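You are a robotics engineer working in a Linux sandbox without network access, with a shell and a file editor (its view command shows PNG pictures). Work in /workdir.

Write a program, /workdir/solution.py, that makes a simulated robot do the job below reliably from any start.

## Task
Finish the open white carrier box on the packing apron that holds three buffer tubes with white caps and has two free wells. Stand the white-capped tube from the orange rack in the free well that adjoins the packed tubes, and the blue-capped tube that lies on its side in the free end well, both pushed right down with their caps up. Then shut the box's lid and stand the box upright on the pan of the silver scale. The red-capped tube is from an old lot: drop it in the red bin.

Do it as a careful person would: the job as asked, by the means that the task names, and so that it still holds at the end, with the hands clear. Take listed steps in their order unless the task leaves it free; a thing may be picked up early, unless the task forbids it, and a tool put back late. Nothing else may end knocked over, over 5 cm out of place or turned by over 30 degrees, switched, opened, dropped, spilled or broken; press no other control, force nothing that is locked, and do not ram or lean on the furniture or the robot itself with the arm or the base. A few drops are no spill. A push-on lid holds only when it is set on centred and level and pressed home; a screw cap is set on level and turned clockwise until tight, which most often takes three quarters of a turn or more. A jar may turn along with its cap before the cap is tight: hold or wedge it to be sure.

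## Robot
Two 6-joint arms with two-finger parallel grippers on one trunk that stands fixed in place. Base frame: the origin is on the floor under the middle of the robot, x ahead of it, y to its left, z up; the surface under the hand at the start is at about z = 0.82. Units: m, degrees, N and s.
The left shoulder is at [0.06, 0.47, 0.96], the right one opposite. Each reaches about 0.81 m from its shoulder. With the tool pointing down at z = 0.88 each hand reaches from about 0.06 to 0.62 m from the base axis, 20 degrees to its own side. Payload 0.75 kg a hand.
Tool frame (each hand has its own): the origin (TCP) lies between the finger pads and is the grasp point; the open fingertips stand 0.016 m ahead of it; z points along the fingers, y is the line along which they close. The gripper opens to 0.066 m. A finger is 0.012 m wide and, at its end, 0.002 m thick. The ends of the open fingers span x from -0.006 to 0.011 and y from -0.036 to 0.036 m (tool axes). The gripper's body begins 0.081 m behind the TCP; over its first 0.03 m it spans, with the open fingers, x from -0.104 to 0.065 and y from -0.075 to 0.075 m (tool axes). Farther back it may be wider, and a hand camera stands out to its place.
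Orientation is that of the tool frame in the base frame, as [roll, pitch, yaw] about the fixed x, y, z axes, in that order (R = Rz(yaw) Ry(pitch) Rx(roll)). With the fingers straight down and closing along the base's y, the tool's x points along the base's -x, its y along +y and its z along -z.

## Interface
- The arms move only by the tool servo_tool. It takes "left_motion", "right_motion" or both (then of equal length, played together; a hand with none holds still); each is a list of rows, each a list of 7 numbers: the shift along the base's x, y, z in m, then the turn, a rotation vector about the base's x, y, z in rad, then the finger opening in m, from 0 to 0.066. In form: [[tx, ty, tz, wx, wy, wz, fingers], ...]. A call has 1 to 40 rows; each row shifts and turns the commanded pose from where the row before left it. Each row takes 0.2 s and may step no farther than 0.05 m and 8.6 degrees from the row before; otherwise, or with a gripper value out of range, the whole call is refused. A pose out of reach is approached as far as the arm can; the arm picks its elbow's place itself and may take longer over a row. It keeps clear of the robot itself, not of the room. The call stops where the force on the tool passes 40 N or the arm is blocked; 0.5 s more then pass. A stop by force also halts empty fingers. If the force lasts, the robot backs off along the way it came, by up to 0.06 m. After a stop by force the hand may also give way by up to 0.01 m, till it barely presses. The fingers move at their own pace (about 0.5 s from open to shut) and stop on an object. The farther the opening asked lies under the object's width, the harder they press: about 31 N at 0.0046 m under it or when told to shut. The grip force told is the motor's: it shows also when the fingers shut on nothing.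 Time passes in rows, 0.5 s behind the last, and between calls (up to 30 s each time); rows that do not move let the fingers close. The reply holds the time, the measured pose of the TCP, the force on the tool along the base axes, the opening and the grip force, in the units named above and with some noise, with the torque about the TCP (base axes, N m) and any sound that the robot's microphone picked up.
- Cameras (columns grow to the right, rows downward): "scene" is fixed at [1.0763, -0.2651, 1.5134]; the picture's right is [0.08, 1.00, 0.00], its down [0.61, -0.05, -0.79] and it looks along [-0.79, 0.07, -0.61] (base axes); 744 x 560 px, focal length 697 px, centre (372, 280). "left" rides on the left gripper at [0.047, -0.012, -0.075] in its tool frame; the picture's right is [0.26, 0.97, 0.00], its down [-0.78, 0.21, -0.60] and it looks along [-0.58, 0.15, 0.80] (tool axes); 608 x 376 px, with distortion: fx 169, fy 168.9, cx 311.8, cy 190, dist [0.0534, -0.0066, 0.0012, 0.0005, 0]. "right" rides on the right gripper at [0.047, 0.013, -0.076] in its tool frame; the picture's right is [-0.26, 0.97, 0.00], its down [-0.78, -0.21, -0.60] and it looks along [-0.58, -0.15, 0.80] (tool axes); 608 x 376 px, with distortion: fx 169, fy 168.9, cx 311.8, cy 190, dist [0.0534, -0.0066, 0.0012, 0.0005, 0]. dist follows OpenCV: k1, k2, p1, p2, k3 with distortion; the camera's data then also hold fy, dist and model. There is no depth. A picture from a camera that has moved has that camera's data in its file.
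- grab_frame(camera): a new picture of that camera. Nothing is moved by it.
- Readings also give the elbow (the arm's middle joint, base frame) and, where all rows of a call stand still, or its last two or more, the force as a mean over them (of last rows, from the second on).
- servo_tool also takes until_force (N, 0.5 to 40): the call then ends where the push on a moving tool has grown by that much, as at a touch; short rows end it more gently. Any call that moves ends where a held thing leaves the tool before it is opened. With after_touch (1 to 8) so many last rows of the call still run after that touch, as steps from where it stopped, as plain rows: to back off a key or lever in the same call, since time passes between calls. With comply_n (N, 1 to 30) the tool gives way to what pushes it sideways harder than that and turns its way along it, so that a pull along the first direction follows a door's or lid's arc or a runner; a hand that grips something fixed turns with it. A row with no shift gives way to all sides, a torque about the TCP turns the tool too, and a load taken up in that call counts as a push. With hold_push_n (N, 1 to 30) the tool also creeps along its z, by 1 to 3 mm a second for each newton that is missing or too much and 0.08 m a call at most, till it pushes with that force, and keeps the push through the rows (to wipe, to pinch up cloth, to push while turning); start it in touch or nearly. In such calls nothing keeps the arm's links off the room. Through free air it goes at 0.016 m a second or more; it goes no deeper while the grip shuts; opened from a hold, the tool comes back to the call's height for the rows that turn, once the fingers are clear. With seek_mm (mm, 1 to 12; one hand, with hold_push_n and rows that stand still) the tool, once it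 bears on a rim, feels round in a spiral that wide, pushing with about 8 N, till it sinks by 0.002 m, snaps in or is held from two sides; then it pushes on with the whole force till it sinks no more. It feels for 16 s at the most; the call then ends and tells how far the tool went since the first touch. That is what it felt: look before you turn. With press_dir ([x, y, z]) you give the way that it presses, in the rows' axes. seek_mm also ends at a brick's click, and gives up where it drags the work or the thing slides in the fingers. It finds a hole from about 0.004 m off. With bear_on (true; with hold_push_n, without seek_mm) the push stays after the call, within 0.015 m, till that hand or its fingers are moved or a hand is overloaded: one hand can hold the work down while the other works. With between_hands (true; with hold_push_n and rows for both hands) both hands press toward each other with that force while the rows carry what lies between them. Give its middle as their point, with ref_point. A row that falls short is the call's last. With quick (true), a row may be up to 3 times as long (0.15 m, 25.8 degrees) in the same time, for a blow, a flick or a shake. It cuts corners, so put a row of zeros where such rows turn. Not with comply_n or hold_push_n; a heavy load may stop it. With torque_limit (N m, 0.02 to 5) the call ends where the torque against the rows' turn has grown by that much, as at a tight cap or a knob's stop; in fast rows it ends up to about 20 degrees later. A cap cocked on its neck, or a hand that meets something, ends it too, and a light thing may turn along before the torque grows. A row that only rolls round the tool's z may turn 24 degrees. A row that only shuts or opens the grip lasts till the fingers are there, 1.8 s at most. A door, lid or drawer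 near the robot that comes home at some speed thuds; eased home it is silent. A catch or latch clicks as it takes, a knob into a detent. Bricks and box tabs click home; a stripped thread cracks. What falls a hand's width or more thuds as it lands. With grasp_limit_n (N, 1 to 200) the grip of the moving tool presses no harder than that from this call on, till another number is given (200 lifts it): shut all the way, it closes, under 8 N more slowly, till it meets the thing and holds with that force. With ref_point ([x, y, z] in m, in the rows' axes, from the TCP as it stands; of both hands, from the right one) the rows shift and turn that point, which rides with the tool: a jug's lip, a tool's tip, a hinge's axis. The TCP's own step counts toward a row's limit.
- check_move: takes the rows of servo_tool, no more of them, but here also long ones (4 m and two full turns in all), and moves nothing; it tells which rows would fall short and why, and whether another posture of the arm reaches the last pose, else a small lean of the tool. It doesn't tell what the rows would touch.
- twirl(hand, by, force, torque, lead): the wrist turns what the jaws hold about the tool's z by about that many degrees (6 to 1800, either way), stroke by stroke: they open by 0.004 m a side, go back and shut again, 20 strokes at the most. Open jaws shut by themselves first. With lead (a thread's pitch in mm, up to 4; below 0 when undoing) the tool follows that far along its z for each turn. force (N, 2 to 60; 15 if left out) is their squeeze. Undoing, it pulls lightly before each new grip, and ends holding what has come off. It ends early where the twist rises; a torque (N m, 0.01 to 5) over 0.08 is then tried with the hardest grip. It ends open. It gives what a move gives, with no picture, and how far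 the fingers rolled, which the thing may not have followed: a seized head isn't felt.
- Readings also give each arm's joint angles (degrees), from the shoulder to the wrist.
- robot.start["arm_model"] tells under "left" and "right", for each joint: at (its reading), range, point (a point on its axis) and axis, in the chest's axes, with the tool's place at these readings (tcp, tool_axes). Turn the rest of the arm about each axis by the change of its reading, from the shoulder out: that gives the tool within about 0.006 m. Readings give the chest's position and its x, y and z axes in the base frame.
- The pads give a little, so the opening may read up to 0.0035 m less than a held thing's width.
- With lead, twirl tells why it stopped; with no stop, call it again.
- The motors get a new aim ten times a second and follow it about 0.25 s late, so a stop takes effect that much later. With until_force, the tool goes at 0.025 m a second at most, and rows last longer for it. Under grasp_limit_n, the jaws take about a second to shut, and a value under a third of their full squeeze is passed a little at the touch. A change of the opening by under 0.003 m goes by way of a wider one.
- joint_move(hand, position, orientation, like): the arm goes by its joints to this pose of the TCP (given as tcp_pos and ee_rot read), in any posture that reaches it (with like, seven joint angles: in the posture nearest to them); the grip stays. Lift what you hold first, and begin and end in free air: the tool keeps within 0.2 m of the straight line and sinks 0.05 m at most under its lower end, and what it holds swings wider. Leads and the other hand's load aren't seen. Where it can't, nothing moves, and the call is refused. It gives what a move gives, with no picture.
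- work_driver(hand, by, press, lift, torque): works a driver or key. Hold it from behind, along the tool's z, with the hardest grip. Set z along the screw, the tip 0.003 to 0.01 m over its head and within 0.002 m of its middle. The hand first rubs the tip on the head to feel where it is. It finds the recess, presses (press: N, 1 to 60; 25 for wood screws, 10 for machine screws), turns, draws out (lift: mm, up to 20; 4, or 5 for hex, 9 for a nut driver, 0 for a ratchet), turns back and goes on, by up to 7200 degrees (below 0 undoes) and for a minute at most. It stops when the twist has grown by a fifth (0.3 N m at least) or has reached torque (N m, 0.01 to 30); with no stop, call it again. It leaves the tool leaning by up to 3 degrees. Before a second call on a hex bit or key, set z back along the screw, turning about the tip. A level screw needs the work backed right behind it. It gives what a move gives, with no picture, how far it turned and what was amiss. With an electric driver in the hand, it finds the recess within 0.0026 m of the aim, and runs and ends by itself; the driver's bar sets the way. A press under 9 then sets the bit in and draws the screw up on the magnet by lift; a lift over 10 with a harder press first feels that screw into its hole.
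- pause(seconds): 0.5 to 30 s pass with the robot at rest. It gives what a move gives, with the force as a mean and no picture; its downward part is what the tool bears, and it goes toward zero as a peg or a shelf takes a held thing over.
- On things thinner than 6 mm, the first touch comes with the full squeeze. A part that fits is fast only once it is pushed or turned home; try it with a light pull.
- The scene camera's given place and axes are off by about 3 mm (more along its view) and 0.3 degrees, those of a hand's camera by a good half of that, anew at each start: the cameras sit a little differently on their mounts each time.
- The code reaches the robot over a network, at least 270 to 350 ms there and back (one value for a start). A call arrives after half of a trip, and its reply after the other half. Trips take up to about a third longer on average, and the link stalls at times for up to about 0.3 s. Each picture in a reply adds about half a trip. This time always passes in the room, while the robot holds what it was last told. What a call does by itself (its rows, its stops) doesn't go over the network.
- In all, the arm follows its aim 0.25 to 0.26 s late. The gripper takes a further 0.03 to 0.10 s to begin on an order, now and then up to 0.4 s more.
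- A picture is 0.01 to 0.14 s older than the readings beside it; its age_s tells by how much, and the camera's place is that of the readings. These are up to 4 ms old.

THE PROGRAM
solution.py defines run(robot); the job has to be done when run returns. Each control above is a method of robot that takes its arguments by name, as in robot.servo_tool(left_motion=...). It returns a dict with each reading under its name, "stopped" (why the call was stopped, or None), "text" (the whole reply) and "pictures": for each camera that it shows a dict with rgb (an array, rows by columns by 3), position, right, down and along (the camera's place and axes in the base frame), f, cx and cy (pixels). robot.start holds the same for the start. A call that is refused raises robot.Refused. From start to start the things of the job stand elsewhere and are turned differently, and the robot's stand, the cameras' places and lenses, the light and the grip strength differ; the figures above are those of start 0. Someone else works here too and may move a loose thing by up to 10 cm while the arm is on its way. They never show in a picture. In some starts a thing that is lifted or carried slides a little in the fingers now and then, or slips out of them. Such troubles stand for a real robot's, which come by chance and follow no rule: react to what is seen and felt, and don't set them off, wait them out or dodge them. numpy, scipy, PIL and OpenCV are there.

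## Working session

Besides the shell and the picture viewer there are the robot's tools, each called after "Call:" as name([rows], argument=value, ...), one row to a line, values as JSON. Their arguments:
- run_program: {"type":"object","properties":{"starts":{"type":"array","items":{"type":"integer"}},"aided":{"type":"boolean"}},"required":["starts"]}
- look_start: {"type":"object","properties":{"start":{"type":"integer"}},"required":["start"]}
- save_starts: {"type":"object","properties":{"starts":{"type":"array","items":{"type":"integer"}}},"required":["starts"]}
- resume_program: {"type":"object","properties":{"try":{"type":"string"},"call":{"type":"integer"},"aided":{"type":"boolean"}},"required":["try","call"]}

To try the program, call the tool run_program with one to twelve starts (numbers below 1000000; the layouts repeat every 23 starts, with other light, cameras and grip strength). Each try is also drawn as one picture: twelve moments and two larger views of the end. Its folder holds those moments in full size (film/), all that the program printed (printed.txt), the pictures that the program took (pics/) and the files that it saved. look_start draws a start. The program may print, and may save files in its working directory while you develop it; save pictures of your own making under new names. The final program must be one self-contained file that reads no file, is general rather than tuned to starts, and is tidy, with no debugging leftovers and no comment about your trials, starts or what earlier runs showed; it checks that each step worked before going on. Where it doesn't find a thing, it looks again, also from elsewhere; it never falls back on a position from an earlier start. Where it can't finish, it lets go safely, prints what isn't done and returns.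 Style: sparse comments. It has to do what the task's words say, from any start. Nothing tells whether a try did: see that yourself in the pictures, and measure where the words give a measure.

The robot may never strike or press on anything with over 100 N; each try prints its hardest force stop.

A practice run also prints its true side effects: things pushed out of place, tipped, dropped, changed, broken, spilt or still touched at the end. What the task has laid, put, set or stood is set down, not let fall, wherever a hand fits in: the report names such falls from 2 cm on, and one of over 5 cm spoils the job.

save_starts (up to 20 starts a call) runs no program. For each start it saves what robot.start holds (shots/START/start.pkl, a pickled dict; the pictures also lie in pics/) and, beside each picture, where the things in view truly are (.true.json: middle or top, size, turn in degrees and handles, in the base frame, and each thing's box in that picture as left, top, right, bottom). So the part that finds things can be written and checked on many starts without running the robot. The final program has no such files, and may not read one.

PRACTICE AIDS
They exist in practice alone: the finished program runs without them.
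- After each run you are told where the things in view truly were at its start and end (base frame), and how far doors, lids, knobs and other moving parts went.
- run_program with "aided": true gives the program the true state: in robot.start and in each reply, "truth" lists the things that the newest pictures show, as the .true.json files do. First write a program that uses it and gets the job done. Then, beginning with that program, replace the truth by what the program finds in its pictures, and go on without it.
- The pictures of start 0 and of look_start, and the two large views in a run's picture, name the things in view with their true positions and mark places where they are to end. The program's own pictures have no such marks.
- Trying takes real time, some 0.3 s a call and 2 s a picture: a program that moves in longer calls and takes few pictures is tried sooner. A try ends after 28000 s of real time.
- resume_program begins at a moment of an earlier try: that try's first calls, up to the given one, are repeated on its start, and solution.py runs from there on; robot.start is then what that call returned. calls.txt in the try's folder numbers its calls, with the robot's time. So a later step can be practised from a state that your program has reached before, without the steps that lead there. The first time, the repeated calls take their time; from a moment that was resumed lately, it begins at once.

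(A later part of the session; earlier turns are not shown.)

```bash
cd /workdir; ls; ls runs | tail -8; wc -l parts/*.py tools/*.py; cat parts/a_geom.py parts/b_view.py parts/b_zfit.py
```

```text
build.sh
exp0.py
exp1.py
exp2.py
exp3.py
exp4.py
parts
pics
runs
shots
solution.py
start0
t.py
t2.py
t3.py
t4.py
t5.py
tools
v
016_start20
016_start8
017_start2
017_start20
018_start2
018_start4
019_start2
019_start4
  115 parts/a_geom.py
   85 parts/b_view.py
  215 parts/b_zfit.py
  183 parts/b_zshapes.py
  244 parts/c_arm.py
   99 parts/d_world.py
  178 parts/e_rig.py
  206 parts/f_find.py
  325 parts/g_job.py
   11 tools/dead.py
   14 tools/dead2.py
   11 tools/dead3.py
   54 tools/dev.py
    4 tools/ed.py
   48 tools/env.py
   21 tools/err0.py
   28 tools/fitplay.py
   11 tools/mont.py
   22 tools/rec.py
   21 tools/tab.py
    9 tools/tr.py
   43 tools/tracing.py
 1947 total
"""Packs two tubes into a carrier box, shuts it, stands it on the scale and bins the old tube."""
from collections import namedtuple
from contextlib import suppress
from itertools import product

import cv2
import numpy as np
from scipy.spatial import cKDTree
from scipy.spatial.transform import Rotation

MM = 0.001
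X, Y, Z = np.eye(3)


class Failed(Exception):
    """A step could not be done."""


class Unreachable(Failed):
    """No arm has a good way to a place."""


class Lost(Failed):
    """A thing is not where it was thought to be."""

    def __init__(self, name):
        super().__init__(f"the {name} is not where it was")
        self.name = name


# ---------------------------------------------------------------- geometry

def unit(v):
    v = np.asarray(v, float)
    return v / np.maximum(np.linalg.norm(v, axis=-1, keepdims=True), 1e-12)


def norm(v):
    return float(np.linalg.norm(v))


def turn(w):
    return cv2.Rodrigues(np.asarray(w, float))[0]


def about(axis, degrees):
    return turn(unit(axis) * np.radians(degrees))


def rotvec(R):
    return Rotation.from_matrix(R).as_rotvec()


def angle(a, b):
    return float(np.degrees(np.arccos(np.clip(unit(a) @ unit(b), -1, 1))))


def heading(v):
    return float(np.degrees(np.arctan2(v[1], v[0])))


def wrap(degrees):
    return (degrees + 180) % 360 - 180


def aligning(a, b):
    """The shortest rotation that takes direction a to direction b."""
    return about(np.cross(a, b), angle(a, b))


class Pose:
    def __init__(self, p=(0, 0, 0), R=None):
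        self.p = np.array(p, float)
        self.R = np.eye(3) if R is None else np.array(R, float)

    def __matmul__(self, other):
        if isinstance(other, Pose):
            return Pose(self.R @ other.p + self.p, self.R @ other.R)
        return np.asarray(other, float) @ self.R.T + self.p

    @property
    def inv(self):
        return Pose(-self.R.T @ self.p, self.R.T)

    @property
    def yaw(self):
        return heading(self.R[:, 0])

    def shifted(self, d):
        return Pose(self.p + d, self.R)

    def nudged(self, d):
        """Shifted by d[:3] and turned by d[3:], both in its own axes."""
        return self @ Pose(d[:3], turn(d[3:]))

    def minus(self, other):
        d = other.inv @ self
        return np.r_[d.p, rotvec(d.R)]

    def toward(self, other, share):
        return self.nudged(other.minus(self) * share)


def flat(x, y, z, yaw):
    return Pose((x, y, z), about(Z, yaw))


def tool_axes(head, lean, roll=0.0):
    """Fingers leaning from straight down toward a heading; at roll 0 the camera is beneath them."""
    return about(Z, head) @ about(Y, -lean) @ np.diag([-1.0, 1.0, -1.0]) @ about(Z, roll)


def holding(R, place, point):
    """The pose with these axes that has one of its points at a place."""
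    return Pose(place - R @ point, R)


# ---------------------------------------------------------------- pictures

GREY, BLUE, RED, ORANGE = range(4)


class View:
    """A picture with its camera; `pose` may be corrected once something known is seen."""

    def __init__(self, picture):
        self.rgb = np.asarray(picture["rgb"])
        self.height, self.width = self.rgb.shape[:2]
        axes = np.array([picture["right"], picture["down"], picture["along"]]).T
        self.pose = Pose(picture["position"], Rotation.from_matrix(axes).as_matrix())
        self.f = np.array([picture["f"], picture.get("fy", picture["f"])])
        self.centre = np.array([picture["cx"], picture["cy"]]) - 0.5
        self.dist = np.array(picture.get("dist", np.zeros(5)), float)
        self.free = np.ones((self.height, self.width), np.uint8)
        image = cv2.GaussianBlur(self.rgb.astype(np.float32), (0, 0), 0.6)
        r, g, b = cv2.split(np.log(image + 25))
        grey = np.log(image.mean(axis=2) + 25)
        self.channels = [grey, 2 * (b - (r + g) / 2), r - g - np.abs(g - b), (r + g) / 2 - b]
        self._slopes = {}

    def project(self, points, pose=None):
        c = (pose or self.pose).inv @ points
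        xy = c[..., :2] / np.maximum(c[..., 2:], 1e-4)
        x, y = xy[..., 0], xy[..., 1]
        r2 = np.minimum(x * x + y * y, 5.5)
        k1, k2, p1, p2, k3 = self.dist
        bent = xy * (1 + r2 * (k1 + r2 * (k2 + r2 * k3)))[..., None]
        x, y = np.clip(x, -2.4, 2.4), np.clip(y, -2.4, 2.4)
        bent += np.stack([2 * p1 * x * y + p2 * (r2 + 2 * x * x), p1 * (r2 + 2 * y * y) + 2 * p2 * x * y], -1)
        return np.clip(bent * self.f + self.centre, -3000, 3000)

    def ray(self, pixels):
        pixels = np.asarray(pixels, float)
        xy = ((pixels - self.centre) / self.f).reshape(-1, 1, 2)
        xy = cv2.undistortPoints(xy, np.eye(3), self.dist).reshape(pixels.shape)
        return unit(np.concatenate([xy, np.ones_like(xy[..., :1])], -1) @ self.pose.R.T)

    def onto(self, pixels, z):
        ray = self.ray(pixels)
        return self.pose.p + ray * (z - self.pose.p[2]) / np.minimum(ray[..., 2:], -1e-3)

    def sees(self, pixels, margin=2):
        u, v = np.round(pixels[..., 0]).astype(int), np.round(pixels[..., 1]).astype(int)
        inside = (u >= margin) & (u < self.width - margin) & (v >= margin) & (v < self.height - margin)
        return inside & (self.free[np.clip(v, 0, self.height - 1), np.clip(u, 0, self.width - 1)] > 0)

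    def spots(self, channel, size, contrast):
        """Every other pixel in patches under a size that stand out in a channel; darker ones if the contrast is negative."""
        image = cv2.GaussianBlur(self.channels[channel], (0, 0), 1) * np.sign(contrast)
        raised = cv2.morphologyEx(image, cv2.MORPH_TOPHAT, np.ones((size, size), np.uint8))
        return 2.0 * np.argwhere(((raised > abs(contrast)) & (self.free > 0))[::2, ::2])[:, ::-1]

    def contrast(self, places, radius, channel, sign=1, rank=-2):
        """By how much each place stands out from a level circle around it; from all but a sample of it, by default."""
        image = cv2.GaussianBlur(self.channels[channel], (0, 0), 0.7) * sign
        around = self.project(places[:, None] + ring(0 * Z, radius, n=12)[:, :3])
        rivals = np.sort(np.where(self.sees(around, 0), sample(image, around), -9))[:, rank]
        return sample(image, self.project(places[:, None]))[:, 0] - rivals

    def slopes(self, blur):
        """Each channel's slope, scaled toward unit length where it is strong."""
        if blur not in self._slopes:
            soft = [cv2.GaussianBlur(c, (0, 0), blur) for c in self.channels]
            slope = np.array([np.dstack([cv2.Sobel(c, -1, 1, 0), cv2.Sobel(c, -1, 0, 1)]) / 8 for c in soft])
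            size = np.linalg.norm(slope, axis=-1, keepdims=True)
            self._slopes[blur] = slope / (size + 0.02 / blur) * self.free[..., None]
        return self._slopes[blur]


def cover(mask, pixels, value, margin):
    hull = cv2.convexHull(np.round(pixels).astype(np.int32))
    cv2.fillConvexPoly(mask, hull, value)
    cv2.polylines(mask, [hull], True, value, 2 * margin + 1)


def sample(image, pixels, method=cv2.INTER_LINEAR):
    pixels = np.asarray(pixels, np.float32)
    grid = pixels.reshape(-1, pixels.shape[-2] if pixels.ndim > 1 else 1, 2)
    out = cv2.remap(image, grid, None, method, borderMode=cv2.BORDER_REPLICATE)
    return out.reshape(pixels.shape[:-1] + image.shape[2:])


# ---------------------------------------------------------------- fitting shapes to edges
# An edge sample is a row: point, tangent, direction of its brighter side (or 0), channel, weight.

def edge_rows(points, tangents, bright=None, channel=GREY, weight=1.0):
    rows = np.zeros((len(points), 11))
    rows[:, :3], rows[:, 3:6], rows[:, 9:] = points, unit(tangents), (channel, weight)
    if bright is not None:
        rows[:, 6:9] = bright
    return rows


def segment(a, b, *look, step=2.5 * MM, **more):
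    a, b = np.asarray(a, float), np.asarray(b, float)
    n = max(2, round(norm(b - a) / step))
    return edge_rows(a + np.outer((np.arange(n) + 0.5) / n, b - a), b - a, *look, **more)


def ring(centre, radius, outward=0, n=16, **look):
    """A level circle; outward is 1 if it is brighter outside, -1 if inside."""
    a = np.arange(n) * 2 * np.pi / n
    spokes = np.c_[np.cos(a), np.sin(a), 0 * a]
    return edge_rows(centre + radius * spokes, np.cross(Z, spokes), outward * spokes, **look)


def clear_of_plates(rows, eye, plates):
    """The samples that no plate (corner, side, side) hides from the eye."""
    sight, keep = eye - rows[:, :3], np.ones(len(rows), bool)
    for corner, u, v in plates:
        n = np.cross(u, v)
        s = (corner - rows[:, :3]) @ n / (sight @ n + 1e-18)
        hit = rows[:, :3] + s[:, None] * sight - corner
        a, b = hit @ u / (u @ u), hit @ v / (v @ v)
        keep &= ~((s * np.linalg.norm(sight, axis=1) > 1.5 * MM) & (s < 1) & (a > 0) & (a < 1) & (b > 0) & (b < 1))
    return rows[keep]


def projected(view, pose, rows):
    """Pixels, picture normals and polarities of the samples."""
    points = rows[:, :3]
    at, along, toward = view.project(pose @ np.array([points, points + 0.2 * MM * rows[:, 3:6], points + 0.2 * MM * rows[:, 6:9]]))
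    normal = unit((along - at)[:, ::-1] * (-1, 1))
    return at, normal, np.sign(((toward - at) * normal).sum(1))


def in_picture(view, pose, rows):
    """The samples that are in sight, and their projection."""
    at, normal, polarity = projected(view, pose, rows)
    ahead = (view.pose.inv @ (pose @ rows[:, :3]))[:, 2] > 0.015
    keep = view.sees(at, 3) & ahead
    return rows[keep], at[keep], normal[keep], polarity[keep]


def pixel_jacobian(view, pose, points):
    base = view.project(pose @ points)
    return np.stack([(view.project(pose.nudged(1e-5 * e) @ points) - base) / 1e-5 for e in np.eye(6)], -1)


def find_edges(view, rows, at, normal, polarity, reach):
    """Offset along the normal of the likeliest edge near each sample, and its strength (0 to 1)."""
    steps = np.arange(-reach - 1.5, reach + 1.6, 0.5)
    profile = np.zeros((len(rows), len(steps)), np.float32)
    tangent = normal[:, ::-1] * (1, -1)
    for channel in np.unique(rows[:, 9]).astype(int):
        m = rows[:, 9] == channel
        line = at[m, None] + steps[:, None] * normal[m, None]
        profile[m] = sum(sample(view.channels[channel], line + s * tangent[m, None], cv2.INTER_CUBIC) for s in (-1, 0, 1)) / 3
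    slope = profile[:, 2:] - profile[:, :-2]
    slope = np.where(polarity[:, None] == 0, np.abs(slope), slope * polarity[:, None])
    left, mid, right, steps = slope[:, :-2], slope[:, 1:-1], slope[:, 2:], steps[2:-2]
    strength = np.maximum(mid, 0) / (np.abs(mid) + 0.03)
    merit = np.where((mid >= left) & (mid >= right), np.sqrt(np.maximum(mid, 0)), 0) * np.exp(-(steps / reach) ** 2)
    i, best = np.arange(len(rows)), merit.argmax(1)
    l, m, r = left[i, best], mid[i, best], right[i, best]
    offset = steps[best] + 0.25 * np.clip((l - r) / np.minimum(l - 2 * m + r, -1e-6), -1, 1)
    return offset, np.where(merit[i, best] > 0, strength[i, best], 0)


class Fit:
    def __init__(self, pose, cov, score, seen, cost):
        self.pose, self.cov, self.score, self.seen, self.cost = pose, cov, score, seen, cost
        self.merit = score - 0.006 * cost


def fit(shape, views, prior, cov, begin=None, reaches=(4, 3, 2, 1.5, 1.5)):
    """Moves a shape from its prior pose onto the edges in the views."""
    pose, known = begin or prior, np.linalg.inv(cov)
    for reach in reaches:
        J, offsets, weights, wanted = [np.zeros((0, 6))], [[]], [[]], 1e-9
        for view in views:
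            rows, at, normal, polarity = in_picture(view, pose, shape(pose.inv @ view.pose.p))
            if len(rows):
                offset, strength = find_edges(view, rows, at, normal, polarity, reach)
                J.append(np.einsum("ni,nij->nj", normal, pixel_jacobian(view, pose, rows[:, :3])))
                offsets.append(offset)
                weights.append(strength * rows[:, 10])
                wanted += rows[:, 10].sum()
        J, offsets, weights = np.vstack(J), np.concatenate(offsets), np.concatenate(weights)
        d, pull = np.zeros(6), prior.minus(pose)
        for width in np.linspace(reach, 0.3 * reach, 4):
            w = weights / (1 + ((offsets - J @ d) / width) ** 2) ** 2
            info = J.T @ (w[:, None] * J) + known
            d = np.linalg.solve(info, J.T @ (w * offsets) + known @ pull)
        pose = pose.nudged(d)
    score = (weights * np.exp(-((offsets - J @ d) / 0.9) ** 2)).sum() / max(wanted, 12)
    away = pose.minus(prior)
    return Fit(pose, np.linalg.inv(info), score, wanted, away @ known @ away)


def agreement(view, rows, pixels, normal, polarity, blur):
    """How well the picture's slopes suit the samples, for many trial placings at once."""
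    u = np.clip(pixels[..., 0] + 0.5, 0, view.width - 1).astype(int)
    v = np.clip(pixels[..., 1] + 0.5, 0, view.height - 1).astype(int)
    slope = view.slopes(blur)[rows[:, 9].astype(int), v, u]
    across = slope[..., 0] * normal[:, 0] + slope[..., 1] * normal[:, 1]
    across = np.where(polarity == 0, np.abs(across), np.maximum(across * polarity, 0))
    return across ** 2 @ rows[:, 10]


def search(shape, views, prior, cov, tries=16000, keep=6):
    """Like fit, but first tries poses from all over the prior."""
    random, root, known = np.random.default_rng(0), np.linalg.cholesky(cov), np.linalg.inv(cov)
    sights = [(view, *in_picture(view, prior, shape(prior.inv @ view.pose.p))) for view in views]
    sights = [(view, *[a[::1 + len(a) // 130] for a in rest]) for view, *rest in sights if len(rest[0])]
    if not sights:
        return Fit(prior, cov, 0.0, 0.0, 0.0)
    J = np.concatenate([pixel_jacobian(view, prior, rows[:, :3]) for view, rows, *_ in sights]).reshape(-1, 6)
    motion = J.T @ J / len(J)

    def rate(nudges, blur):
        turns, total = Rotation.from_rotvec(nudges[:, 3:]).as_matrix(), 0
        for view, rows, _, normal, polarity in sights:
            pixels = view.project(prior @ (rows[:, :3] @ turns.transpose(0, 2, 1) + nudges[:, None, :3]))
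            total += agreement(view, rows, pixels, normal, polarity, blur)
        return total / sum(s[1][:, 10].sum() for s in sights) - 0.002 * (nudges @ known * nudges).sum(1)

    def peaks(nudges, scores, n, apart):
        found = []
        while len(found) < n and scores.max() > -9:
            found.append(nudges[scores.argmax()])
            d = nudges - found[-1]
            scores = np.where((d @ motion * d).sum(1) < apart ** 2, -9, scores)
        return np.array(found)

    nudges = random.standard_normal((tries, 6)) @ root.T * 1.15
    nudges = peaks(nudges, np.concatenate([rate(part, 2.0) for part in np.array_split(nudges, 8)]), 5 * keep, 3)
    for size in (1.2, 0.6):
        near = np.linalg.cholesky(np.linalg.inv(motion / size ** 2 + 4 * known))
        trials = nudges[:, None] + np.vstack([np.zeros(6), random.standard_normal((60, 6)) @ near.T])
        scores = rate(trials.reshape(-1, 6), 1.2).reshape(len(nudges), -1)
        nudges = trials[np.arange(len(nudges)), scores.argmax(1)]
    fits = [fit(shape, views, prior, cov, prior.nudged(d), (3, 2, 1.5)) for d in peaks(nudges, scores.max(1), keep, 2)]
    best = max(fits, key=lambda f: f.merit)
    return fit(shape, views, prior, cov, best.pose, (2.5, 2, 1.5, 1.5))


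def clutter(view, shape, pose):
    """How busy the picture is right around a shape, from 0 to 1."""
    inside = np.zeros_like(view.free)
    at = projected(view, pose, shape(pose.inv @ view.pose.p))[0]
    cv2.fillConvexPoly(inside, cv2.convexHull(np.round(at).astype(np.int32)), 1)
    apart = cv2.distanceTransform(1 - inside, cv2.DIST_L2, 3)
    around = view.slopes(1.6)[GREY][(apart > 4) & (apart < 14) & (view.free > 0)]
    return float((around ** 2).sum() / max(len(around), 1))


def hunt(view, shape, rest, spot, pixels, keep=8):
    """Fits of a shape that rests like `rest` at any heading, with a spot of it at one of the pixels; best first."""
    level, trials = (rest @ spot)[2], []
    tiles = (pixels // (view.f[0] / 8)) @ (1000, 1)
    for tile in np.unique(tiles):
        choices = pixels[tiles == tile]
        centre, yaw = choices.mean(0), 0.0
        middle, places = view.onto(centre, level), view.onto(choices, level)
        while yaw < 360:
            R = about(Z, yaw) @ rest.R
            pose = Pose(middle - R @ spot, R)
            rows = shape(pose.inv @ view.pose.p)
            rows = rows[::1 + len(rows) // 70]
            at, normal, polarity = projected(view, pose, rows)
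            scores = agreement(view, rows, at + (choices - centre)[:, None], normal, polarity, 1.6) / rows[:, 10].sum()
            trials.append((scores.max(), Pose(places[scores.argmax()] - R @ spot, R)))
            yaw += np.clip(500 / np.ptp(at, axis=0).max(), 5, 15)
    picked = []
    for _, pose in sorted(trials, key=lambda trial: -trial[0]):
        if len(picked) < 4 * keep and all(norm(pose.p - p.p) > 0.01 or norm(rotvec(pose.R @ p.R.T)) > 0.6 for p in picked):
            picked.append(pose)
    cov = level_spread(rest, [0.003, 0.003, 0.002], [1, 1, 5])

    def ranked(fits):
        for found in fits:
            unseen = 1 - found.seen / shape(found.pose.inv @ view.pose.p)[:, 10].sum()
            found.merit -= 0.4 * clutter(view, shape, found.pose) + 0.6 * max(unseen - 0.15, 0)
        return sorted(fits, key=lambda found: -found.merit)

    fits = ranked([fit(shape, [view], pose, cov, reaches=(3, 2, 1.5)) for pose in picked])
    return ranked([search(shape, [view], found.pose, cov, 1200, 2) for found in fits[:keep]])


def level_spread(pose, shift, degrees):
    """A covariance given along the base's axes, in the axes of a pose."""
    axes = np.kron(np.eye(2), pose.R)
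    return axes.T @ spread(shift, degrees) @ axes


def spread(shift, degrees):
    """Covariance of a pose in its own axes."""
    return np.diag(np.r_[np.ones(3) * shift, np.radians(np.ones(3) * degrees)] ** 2 + 1e-12)


def carrier(source, target):
    """Takes a small motion of a frame to that of another frame that is rigid with it."""
    d = target.inv @ source
    return np.block([[d.R, np.cross(d.p, d.R.T).T], [np.zeros((3, 3)), d.R]])
```

```bash
cd /workdir; cat parts/b_zshapes.py parts/c_arm.py parts/d_world.py
```

```text
# ---------------------------------------------------------------- the things
# The carrier's frame: origin under its middle, x toward the hinge, y toward the packed end.

BENCH = 0.82
THINGS = RACK, SCALE, BIN, BOX, SPARE, WHITE_TUBE, BLUE_TUBE, RED_TUBE = (
    "rack", "scale", "bin", "box", "spare box", "white-capped tube", "blue-capped tube", "red-capped tube")
BOX_X, BOX_Y, BOX_TOP, CARD = 11 * MM, 40 * MM, 51 * MM, 0.6 * MM
PITCH, WELL_FLOOR, WELL_MOUTH = 15 * MM, 2 * MM, 32.5 * MM
LID, FLAP = 22 * MM, 11 * MM
TUBE, CAP, CAP_R, BODY_R = 47 * MM, 9 * MM, 6.5 * MM, 5.25 * MM
STRIPE = (28.7 * MM, 1.8 * MM, 32.8 * MM)


def lid_axes(lid):
    a = np.radians(lid)
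    return np.array([-np.cos(a), 0, np.sin(a)]), np.array([-np.sin(a), 0, -np.cos(a)])


def box_plates(lid):
    a, b, h = BOX_X - CARD / 2, BOX_Y - CARD / 2, BOX_TOP
    out, inward = lid_axes(lid)
    hinge = np.array([BOX_X, -b, h])
    return [(np.array([-a, -b, 0]), 2 * b * Y, h * Z), (np.array([a, -b, 0]), 2 * b * Y, h * Z),
            (np.array([-a, -b, 0]), 2 * a * X, h * Z), (np.array([-a, b, 0]), 2 * a * X, h * Z),
            (hinge, 2 * b * Y, LID * out), (hinge + LID * out, 2 * b * Y, FLAP * inward)]


def cap_rings(tubes):
    return [ring((0, (2 - i) * PITCH, WELL_FLOOR + TUBE), 6.2 * MM, -1, 14) for i in range(tubes)]


def box_shape(tubes, lid=120.0):
    a, b, h, c = BOX_X, BOX_Y, BOX_TOP, CARD
    level, thick, reach = STRIPE
    rim = [segment((c - a, c - b, h), (c - a, b - c, h), -X)]
    rim += [segment((c - a, s * (b - c), h), (a - c, s * (b - c), h), s * Y, step=1.5 * MM) for s in (-1, 1)]
    stripe = [segment((-a, -reach, level + s * thick / 2), (-a, reach, level + s * thick / 2), -s * Z, BLUE, 0.7)
              for s in (-1, 1)]

    def shape(eye):
        front, back, ends = eye[0] < -a, eye[0] > a, [eye[1] < -b, eye[1] > b]
        parts = (rim + cap_rings(tubes) if lid > 45 else []) + (stripe if eye[0] < -a - 0.25 * norm(eye - level * Z) else [])
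        for sx, side in ((-1, front), (1, back)):
            if side:
                parts.append(segment((sx * a, -b, 0), (sx * a, b, 0), weight=0.6))
            for sy, end in zip((-1, 1), ends):
                if side or end:
                    parts.append(segment((sx * a, sy * b, 0), (sx * a, sy * b, h), weight=0.7))
        for sy, end in zip((-1, 1), ends):
            if end:
                parts.append(segment((-a, sy * b, 0), (a, sy * b, 0), weight=0.6))
        out, _ = lid_axes(lid)
        corners = [np.array([a, s * b, h]) for s in (-1, 1)]
        parts += [segment(p, p + LID * out, weight=0.4) for p in corners]
        parts.append(segment(corners[0] + LID * out, corners[1] + LID * out, weight=0.4))
        if lid <= 45 or back:
            parts.append(segment(*corners, weight=0.4))
        return clear_of_plates(np.vstack(parts), eye, box_plates(lid))

    return shape


def spare_shape(eye):
    """The other box, by the black fixture that it stands in."""
    parts, wall = [segment((-BOX_X, -BOX_Y, BOX_TOP), (-BOX_X, BOX_Y, BOX_TOP), weight=0.5)], 0.021 * Z
    for out, along, inner in ((21.5 * MM * X, 66.5 * MM * Y, BOX_X * X), (66.5 * MM * Y, 21.5 * MM * X, BOX_Y * Y)):
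        for s in (-1, 1):
            near = (eye - s * out) @ (s * out) > 0
            middle, side = s * out - 0.006 * Z * near, (BOX_X, BOX_Y, 0) - inner
            parts.append(segment(middle - along, middle + along, s * out + (eye - middle) * near, step=5 * MM))
            if near:
                parts.append(segment(s * inner + wall - side, s * inner + wall + side, Z, weight=1.5))
    parts.append(segment((0.022, -BOX_Y, 0.07), (0.022, BOX_Y, 0.07), weight=0.3))
    parts += [segment((s * BOX_X, t * BOX_Y, 0.022), (s * BOX_X, t * BOX_Y, BOX_TOP), weight=0.5) for s in (-1, 1) for t in (-1, 1)]
    return clear_of_plates(np.vstack(parts), eye, box_plates(120)[:5])


# A tube's frame: origin in the middle of its cap, z away from its tip.
TIP = (CAP / 2 - TUBE) * Z


def tube_shape(channel=None, upright=False):
    """The cap's colour is in the channel; a white cap that stands upright is brightest on top."""
    look = {} if channel is None else {"channel": channel}

    def shape(eye):
        across = unit(eye * (1, 1, 0))
        side, parts = np.cross(Z, across), []
        for radius, low, high, cap in ((BODY_R, TIP, -CAP / 2 * Z, False), (CAP_R, -CAP / 2 * Z, CAP / 2 * Z, True)):
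            near = min(radius / norm(eye[:2]), 0.9)
            for s in (-1, 1):
                out = radius * (near * across + s * np.sqrt(1 - near ** 2) * side)
                parts.append(segment(out + low, out + high, -out if cap and look else None,
                                     step=(1.2 if cap else 2) * MM, **(look if cap else {})))
        lit = upright and not look and unit(eye)[2] > 0.25
        for radius, level, up, cap in ((BODY_R, TIP[2], -1, False), (CAP_R, -CAP / 2, -1, True), (CAP_R, CAP / 2, 1, True)):
            if lit and up > 0:
                parts.append(ring(level * Z, 6.2 * MM, -1, 24))
                continue
            rows = ring(level * Z, radius, n=24, **(look if cap else {}))
            rows[:, 6:9] = -up * Z * bool(cap and look)
            far = (eye[2] - level) * up > 0 and (up > 0 or not cap)
            parts.append(rows[rows[:, :3] @ across / radius * (-1 if far else 1) > 0.3])
        return np.vstack(parts)

    return shape


RACK_X, RACK_Y, RACK_TOP = 68 * MM, 29 * MM, 22 * MM
RACK_HOLES = np.array([(26 * MM * i, 13 * MM * j, RACK_TOP) for i in range(-2, 3) for j in (-1, 1)])


def rack_shape(eye):
    parts = [ring(hole, 6.3 * MM, 1, 8, weight=0.7) for hole in RACK_HOLES]
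    for out, along in ((RACK_X * X, RACK_Y * Y), (RACK_Y * Y, RACK_X * X)):
        for out in (out, -out):
            level = 0 * Z if (eye - out) @ out > 0 else RACK_TOP * Z
            parts.append(segment(out - along + level, out + along + level, -out - (eye - level) * (level[2] == 0),
                                 ORANGE, step=5 * MM))
    return np.vstack(parts)


# The scale's frame: x away from its display.
SCALE_X, SCALE_Y, SCALE_TOP, PAN = 77 * MM, 69.5 * MM, 18 * MM, np.array([18, 0, 18]) * MM


def scale_shape(eye):
    r, up = 19 * MM, SCALE_TOP * Z
    parts = [ring(up + np.array([-58, -45, 2]) * MM, 9 * MM, 1, 12)]
    for s in (-1, 1):
        parts += [segment(up + (r - SCALE_X, s * SCALE_Y, 0), up + (SCALE_X - r, s * SCALE_Y, 0), step=6 * MM),
                  segment(up + (s * SCALE_X, r - SCALE_Y, 0), up + (s * SCALE_X, SCALE_Y - r, 0), step=6 * MM),
                  segment(up + (-0.058 + s * 0.012, -0.03, 0), up + (-0.058 + s * 0.012, 0.03, 0), step=6 * MM),
                  segment(up + (-0.07, s * 0.03, 0), up + (-0.046, s * 0.03, 0), step=6 * MM)]
        for t in (-1, 1):
            arc = ring(up + (s * (SCALE_X - r), t * (SCALE_Y - r), 0), r, n=20)
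            parts.append(arc[(s * arc[:, 4] > 0.1) & (-t * arc[:, 3] > 0.1)])
    return np.vstack(parts)


# The bin's frame: y away from its low end.
BIN_CORNERS = np.array([(i * x, j * y, z) for x, y, z in ((46, 65, 0), (48.5, 67.5, 68)) for i in (-1, 1) for j in (-1, 1)]) * MM


def bin_shape(eye):
    middle = BIN_CORNERS.mean(0)
    sight = (BIN_CORNERS - eye) @ aligning(Z, middle - eye)
    outline = BIN_CORNERS[cv2.convexHull((sight[:, :2] / sight[:, 2:]).astype(np.float32), returnPoints=False)[:, 0]]
    return np.vstack([segment(a, b, 2 * middle - a - b, RED, step=7 * MM) for a, b in zip(outline, np.roll(outline, 1, 0))
                      if min(a[2], b[2]) == 0 or max(a[1], b[1]) > 0])


# A finger's inner face in the tool's x and z, and its thickness there.
FINGER = np.array([[-2, 16, 2], [8.5, 16, 2], [19, -20, 12], [30, -52, 19], [26, -60, 19], [-16, -60, 19],
                   [-17, -52, 19], [-10, -20, 12]]) * MM


def finger_corners(width, side):
    x, z, thick = FINGER.T
    return np.vstack([np.c_[x, side * (width / 2 + t), z] for t in (0 * thick, thick)])


def finger_shape(width):
    parts = []
    for s in (-1, 1):
        low, high, low_back, high_back = np.array(
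            [(-1.3, 0, 16), (8.3, 0, 16), (-11.1, 2.4 * s, -14), (14.4, 13.6 * s, -14)]) * MM + s * width / 2 * Y
        parts += [segment(low, high, Z - s * Y, step=1.4 * MM), segment(low, low_back, -X - s * Y, step=3.2 * MM),
                  segment(high, high_back, X, step=3.2 * MM)]
    return lambda eye: np.vstack(parts)


def block_points(low, high, step=0.02):
    axes = [np.linspace(a, b, int((b - a) / step) + 2) for a, b in zip(low, high)]
    return np.stack(np.meshgrid(*axes), -1).reshape(-1, 3)


HAND_PARTS = [block_points(np.array(low) * MM, np.array(high) * MM) for low, high in (
    ((-22, -75, -125), (30, 75, -81)), ((35, -24, -100), (65, 24, -75)),
    ((-104, -23, -125), (-25, 23, -81)), ((-35, -35, -235), (35, 35, -130)))]
HAND_BODY = np.vstack(HAND_PARTS)


# ---------------------------------------------------------------- arms

JOINTS = [0, 1, 3, 4, 5, 6]
OPEN = 0.066


class Chain:
    """Forward and inverse kinematics of one arm."""

    def __init__(self, start, side):
        model, chest = start["arm_model"][side], np.array(start["chest position"])
        self.at = np.radians(model["at"])[JOINTS]
        self.low, self.high = np.radians(model["range"])[JOINTS].T
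        self.points = np.array(model["point"])[JOINTS] + chest
        self.axes = unit(np.array(model["axis"])[JOINTS])
        self.tool = Pose(model["tcp"] + chest, Rotation.from_matrix(np.array(model["tool_axes"]).T).as_matrix())
        self.shoulder, self.wrist = self.points[1], self.tool.inv @ self.points[4]
        self.stretch = norm(self.points[2] - self.shoulder) + norm(self.points[4] - self.points[2])

    def links(self, q):
        R, t, axes, points = np.eye(3), np.zeros(3), [], []
        for axis, point, change in zip(self.axes, self.points, q - self.at):
            axes.append(R @ axis)
            points.append(R @ point + t)
            step = turn(axis * change)
            R, t = R @ step, t + R @ (point - step @ point)
        return Pose(t, R) @ self.tool, np.array(axes), np.array(points)

    def jacobian(self, q):
        now, axes, points = self.links(q)
        return np.vstack([np.cross(axes, now.p - points).T, axes.T])

    def forward(self, q):
        return self.links(q)[0]

    def inverse(self, goal, q, steps=40):
        """Joint angles near q for a pose, or None."""
        for _ in range(steps):
            now, axes, points = self.links(q)
            miss = np.r_[goal.p - now.p, 0.3 * rotvec(goal.R @ now.R.T)]
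            if norm(miss) < 2e-6:
                return q
            J = np.vstack([np.cross(axes, now.p - points).T, 0.3 * axes.T])
            d = np.linalg.solve(J.T @ J + (1e-7 + 0.02 * miss @ miss) * np.eye(6), J.T @ miss)
            q = q + d * min(1.0, 0.5 / np.abs(d).max())
        return q if norm(miss) < 2e-4 else None

    def solve(self, goal):
        """Joint angles for a pose with the elbow up and the wrist unflipped, or None."""
        wrist = goal @ self.wrist - self.shoulder
        if not 0.2 < norm(wrist) < self.stretch:
            return None
        q = np.radians([0, 25, 70, 0, 60, 0])
        q[0] = self.at[0] + np.radians(wrap(heading(wrist) - heading(self.points[4] - self.shoulder)))
        twist = self.forward(q).R.T @ goal.R
        q[5] = np.arctan2(twist[1, 0] - twist[0, 1], twist[0, 0] + twist[1, 1])
        q = self.inverse(goal, q)
        if q is None:
            return None
        if np.sin(q[4]) < 0:
            q = q * (1, 1, 1, 1, -1, 1) + (0, 0, 0, np.pi, 0, np.pi)
        q = np.radians(wrap(np.degrees(q)))
        return q if self.strain(q) < np.inf else None

    def strain(self, q):
        """How near the joints are to their ends, to full stretch and to a straight wrist."""
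        spare = np.degrees(np.r_[q - self.low, self.high - q, 2.4 - abs(q[3]), q[4], q[2]])
        least, plenty = np.r_[[4] * 13, 10, 32], np.r_[[20] * 13, 28, 68]
        cost = np.r_[[1] * 14, 5] @ np.maximum((plenty - spare) / (plenty - least), 0) ** 2
        return cost if (spare > least).all() else np.inf


class Play:
    """Learns by how much each joint's command must lead it: friction, sag and a drifting rest.

    The last six states are the error in the commanded pose that the program keeps track of."""

    def __init__(self):
        self.state = np.radians(np.r_[0.2, 1.05, 0.45, 0.22, 0.22, 0.25, 0, 2.4, 0.8, 2, 1.5, 0, np.zeros(12)])
        self.cov = np.diag(np.radians(np.r_[0.08, 0.25, 0.15, 0.1, 0.1, 0.12, 0, 0.8, 0.8, 1.5, 1.5, 0, [0.1] * 6, [0] * 6]) ** 2)
        self.doubt_command(0.01, 1.5)

    def doubt_command(self, shift, degrees):
        self.cov[18:, :] = self.cov[:, 18:] = 0
        self.cov[18:, 18:] = spread(shift, degrees)

    def lead(self, J, way):
        return self.state[:6] * way + self.state[6:12] * J[2] + self.state[12:18]

    def learn(self, J, R, lag, way, travel):
        self.cov[12:18, 12:18] += np.diag(np.radians(0.02 + 0.004 * np.degrees(travel) * np.ones(6)) ** 2)
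        inverse = J.T @ np.linalg.inv(J @ J.T + 1e-5 * np.eye(6))
        H = np.hstack([np.diag(way), np.diag(J[2]), np.eye(6), inverse[:, :3], inverse[:, 3:] @ R])
        noise = np.diag(np.where(way == 0, self.state[:6], 0) ** 2 + np.radians(0.05) ** 2)
        noise = noise + inverse @ spread(0.5 * MM, 0.14) @ inverse.T
        gain = self.cov @ H.T @ np.linalg.inv(H @ self.cov @ H.T + noise)
        self.state += gain @ (lag - self.lead(J, way))
        self.cov -= gain @ H @ self.cov
        self.state[:6] = np.maximum(self.state[:6], np.radians(0.03))
        error, self.state[18:] = self.state[18:].copy(), 0
        return error


class Arm:
    """Goals are true poses of the tool; joint angles are always those that the motors read."""

    def __init__(self, rig, side):
        self.rig, self.world, self.side, self.camera = rig, rig.world, side, side + " camera"
        self.chain, self.play, self.opening = Chain(rig.state, side), Play(), OPEN
        self.q = np.radians(self.value("joint angles"))[JOINTS]
        self.world.add_arm(self)
        self.sense()
        self.mount = self.chain.forward(self.q).inv @ View(rig.state["pictures"][side]).pose
        self.world.put(self.camera, self.mount, spread([0.0012, 0.0012, 0.0018], 0.2), side)
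        self.command = self.chain.forward(self.q)
        self.learn(self.q, np.zeros(6), 0.0)

    def value(self, name):
        return np.array(self.rig.state[f"{self.side}_{name}"])

    @property
    def tool(self):
        return self.world.pose(self.side)

    @property
    def width(self):
        return float(self.value("grip_width"))

    @property
    def load(self):
        return next((name for name in THINGS if self.world.parent.get(name) == self.side), None)

    def sense(self):
        """Takes the joint angles from the last reply, refined by the finer reading of the tool's place."""
        coarse = np.radians(self.value("joint angles"))[JOINTS]
        J, miss = self.chain.jacobian(coarse)[:3], self.value("tcp_pos") - self.chain.forward(coarse).p
        q = coarse + J.T @ np.linalg.solve(J @ J.T + 1e-3 * np.eye(3), miss)
        self.world.loosen(self.side, q - self.q)
        self.q = q

    def tool_at(self, q):
        return self.chain.forward(q + self.world.offsets(self.side, q)) @ self.world.value[self.side]

    def joints(self, goal, near=None):
        goal = goal @ self.world.value[self.side].inv
        q = self.chain.solve(goal) if near is None else self.chain.inverse(goal, near + self.world.offsets(self.side, near))
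        return None if q is None else q - self.world.offsets(self.side, q - self.world.offsets(self.side, q))

    def send(self, poses, opening=None, **options):
        if opening is not None:
            self.opening = float(np.clip(opening, 0.0, OPEN))
        rows = []
        for pose in poses:
            d, w = pose.p - self.command.p, rotvec(pose.R @ self.command.R.T)
            n = int(max(norm(d) / 0.049, np.degrees(norm(w)) / 8.4)) + 1
            rows += [[*map(float, np.r_[d, w] / n), self.opening]] * n
            self.command = pose
        for i in range(0, len(rows), 40):
            self.rig.state = self.rig.robot.servo_tool(**{f"{self.side}_motion": rows[i:i + 40]}, **options)
            for arm in self.rig.arms.values():
                arm.sense()
            if self.rig.state["stopped"]:
                STOP(self)
                self.command = self.chain.forward(self.q)
                self.play.doubt_command(0.4 * MM, 0.1)
                break
        if self.load and self.opening == 0 and self.width < 0.005:
            raise Lost(self.release(spread(0.03, 20)))
        return not self.rig.state["stopped"]

    def release(self, cov):
        """Notes that the hand no longer holds its load."""
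        name = self.load
        self.world.attach(name, None, cov)
        return name

    def learn(self, aim, way, travel):
        error = self.play.learn(self.chain.jacobian(self.q), self.command.R, aim - self.q, way, travel)
        self.command = Pose(self.command.p - error[:3], self.command.R @ turn(-error[3:]))

    def follow(self, path, opening=None, free=True, **options):
        """Runs through joint angles, each command leading by the joint's play; at the end it lets the joints rest."""
        start = before = self.q
        aims, way = [], np.zeros(6)
        for q in path:
            J = self.chain.jacobian(q)
            moving = np.abs(q - before) > np.radians(0.025)
            way = np.where(moving, np.sign(q - before), way)
            if not aims:
                aims.append(before + self.play.lead(J, 0.7 * way))
            aims.append(q + self.play.lead(J, way))
            before = np.where(moving, q, before)
        aim = aims[-1]
        aims += [aim] * 2 + [q + self.play.lead(J, 0.15 * way)] * free
        done = self.send([self.chain.forward(q) for q in aims], opening, **options)
        if done and free:
            went = self.q - start
            sure = (np.abs(went) > np.radians(0.12)) & ((np.sign(went) == way) | (np.abs(went) > 0.05))
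            self.learn(np.where(sure, aim, aims[-1]), np.where(sure, way, 0), np.abs(went).max())
        return done

    def line(self, goal, step=0.02, begin=None):
        """Joint angles along the straight way to a pose, or None."""
        q = self.q if begin is None else begin
        begin, path = self.tool_at(q), []
        d = goal.minus(begin)
        n = int(max(norm(d[:3]) / step, np.degrees(norm(d[3:])) / 6)) + 1
        for i in range(1, n + 1):
            q = self.joints(begin.toward(goal, i / n), q)
            if q is None or (q < self.chain.low).any() or (q > self.chain.high).any():
                return None
            path.append(q)
        return path

    def sweep(self, begin, goal):
        """Joint angles along the straight way in joint space."""
        poses = [self.chain.forward(begin + (goal - begin) * s) for s in np.linspace(0, 1, 9)]
        steps = np.array([b.minus(a) for a, b in zip(poses, poses[1:])])
        n = int(8 * max(np.linalg.norm(steps[:, :3], axis=1).max() / 0.03,
                        np.degrees(np.linalg.norm(steps[:, 3:], axis=1).max()) / 7.5,
                        np.degrees(np.abs(goal - begin).max()) / 80)) + 1
        return [begin + (goal - begin) * i / n for i in range(1, n + 1)]

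    def move(self, goal, step=0.02, **options):
        path = self.line(goal, step)
        if path is None:
            raise Unreachable(f"the {self.side} arm does not reach")
        return self.follow(path, **options)

    def settle(self, goal, within, tries=4, point=(0, 0, 0)):
        """Moves until a point of the tool is where the goal has it, within so much along each base axis."""
        for _ in range(tries):
            miss = self.tool @ point - goal @ point
            MISS(self, miss)
            if (np.abs(miss) < within).all():
                return True
            self.move(goal, 0.008)
        return bool((np.abs(self.tool @ point - goal @ point) < within).all())

    def grip(self, opening, **options):
        self.send([self.command] * 3, opening, **options)
        return self.width


# ---------------------------------------------------------------- where everything is

SLACK = np.radians([0.08, 0.12, 0.12, 0.4, 0.35, 0.3])


class World:
    """A Kalman filter over a tree of frames: the things, the cameras and the errors in the arms' readings."""

    def __init__(self):
        self.value, self.parent, self.arms, self.stale, self.cov = {}, {}, {}, set(), np.zeros((0, 0))

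    def slot(self, name):
        first = 6 * list(self.value).index(name)
        return slice(first, first + 6)

    def put(self, name, value, cov, parent=None):
        if name not in self.value:
            self.cov = np.pad(self.cov, (0, 6))
        self.value[name], self.parent[name] = value, parent
        self.stale.discard(name)
        own = self.slot(name)
        self.cov[own, :] = self.cov[:, own] = 0
        self.cov[own, own] = cov

    def forget(self, name):
        self.stale.add(name)

    def knows(self, name):
        return name is None or (name in self.value and name not in self.stale and self.knows(self.parent[name]))

    def add_arm(self, arm):
        self.arms[arm.side] = arm
        for part, size in (("zero", np.radians([1.2, 1, 1, 3, 2.5, 3])), ("slack", SLACK),
                           ("sag", np.radians([0.01, 1.5, 1.5, 4, 4, 0.01]))):
            self.put((arm.side, part), np.zeros(6), np.diag(size ** 2))
        self.put(arm.side, Pose(), spread(0.001, 0.2))

    def loosen(self, side, turned):
        own, kept = self.slot((side, "slack")), np.exp(-np.abs(turned) / 0.25)
        self.value[side, "slack"] *= kept
        self.cov[own, :] *= kept[:, None]
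        self.cov[:, own] *= kept
        self.cov[own, own] += np.diag((1 - kept ** 2) * SLACK ** 2)

    def blur(self, name, cov):
        self.cov[self.slot(name), self.slot(name)] += cov

    def offsets(self, side, q):
        lever = self.arms[side].chain.jacobian(q)[2]
        return self.value[side, "zero"] + self.value[side, "slack"] + self.value[side, "sag"] * lever

    def place(self, name):
        """A frame's pose, and how it depends on the states."""
        H = np.zeros((6, len(self.cov)))
        if name is None:
            return Pose(), H
        if name in self.arms:
            chain, q = self.arms[name].chain, self.arms[name].q
            base, J = chain.forward(q + self.offsets(name, q)), chain.jacobian(q)
            motion = np.vstack([base.R.T @ J[:3], base.R.T @ J[3:]])
            for part, lever in (("zero", 1), ("slack", 1), ("sag", J[2])):
                H[:, self.slot((name, part))] = motion * lever
        else:
            base, H = self.place(self.parent[name])
        pose = base @ self.value[name]
        H = carrier(base, pose) @ H
        H[:, self.slot(name)] += np.eye(6)
        return pose, H

    def pose(self, name):
        return self.place(name)[0]

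    def between(self, name, other):
        """A frame's pose in another one, and how it depends on the states."""
        (pose, H), (base, G) = self.place(name), self.place(other)
        return base.inv @ pose, H - carrier(base, pose) @ G

    def doubt(self, name, other=None):
        H = self.between(name, other)[1]
        return H @ self.cov @ H.T

    def attach(self, name, parent, cov):
        """Lets a frame ride on another one from now on."""
        (pose, H), own = self.between(name, parent), self.slot(name)
        change = np.eye(len(self.cov))
        change[own] = H
        self.value[name], self.parent[name], self.cov = pose, parent, change @ self.cov @ change.T
        self.blur(name, cov)

    def revise(self, H, before, shift, after):
        """Takes in that H times the states, known with covariance `before`, is off by `shift`."""
        gain = self.cov @ H.T @ np.linalg.inv(before)
        self.cov = self.cov - gain @ (before - after) @ gain.T
        self.cov = (self.cov + self.cov.T) / 2
        for name, d in zip(list(self.value), (gain @ shift).reshape(-1, 6)):
            value = self.value[name]
            self.value[name] = value.nudged(d) if isinstance(value, Pose) else value + d
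```

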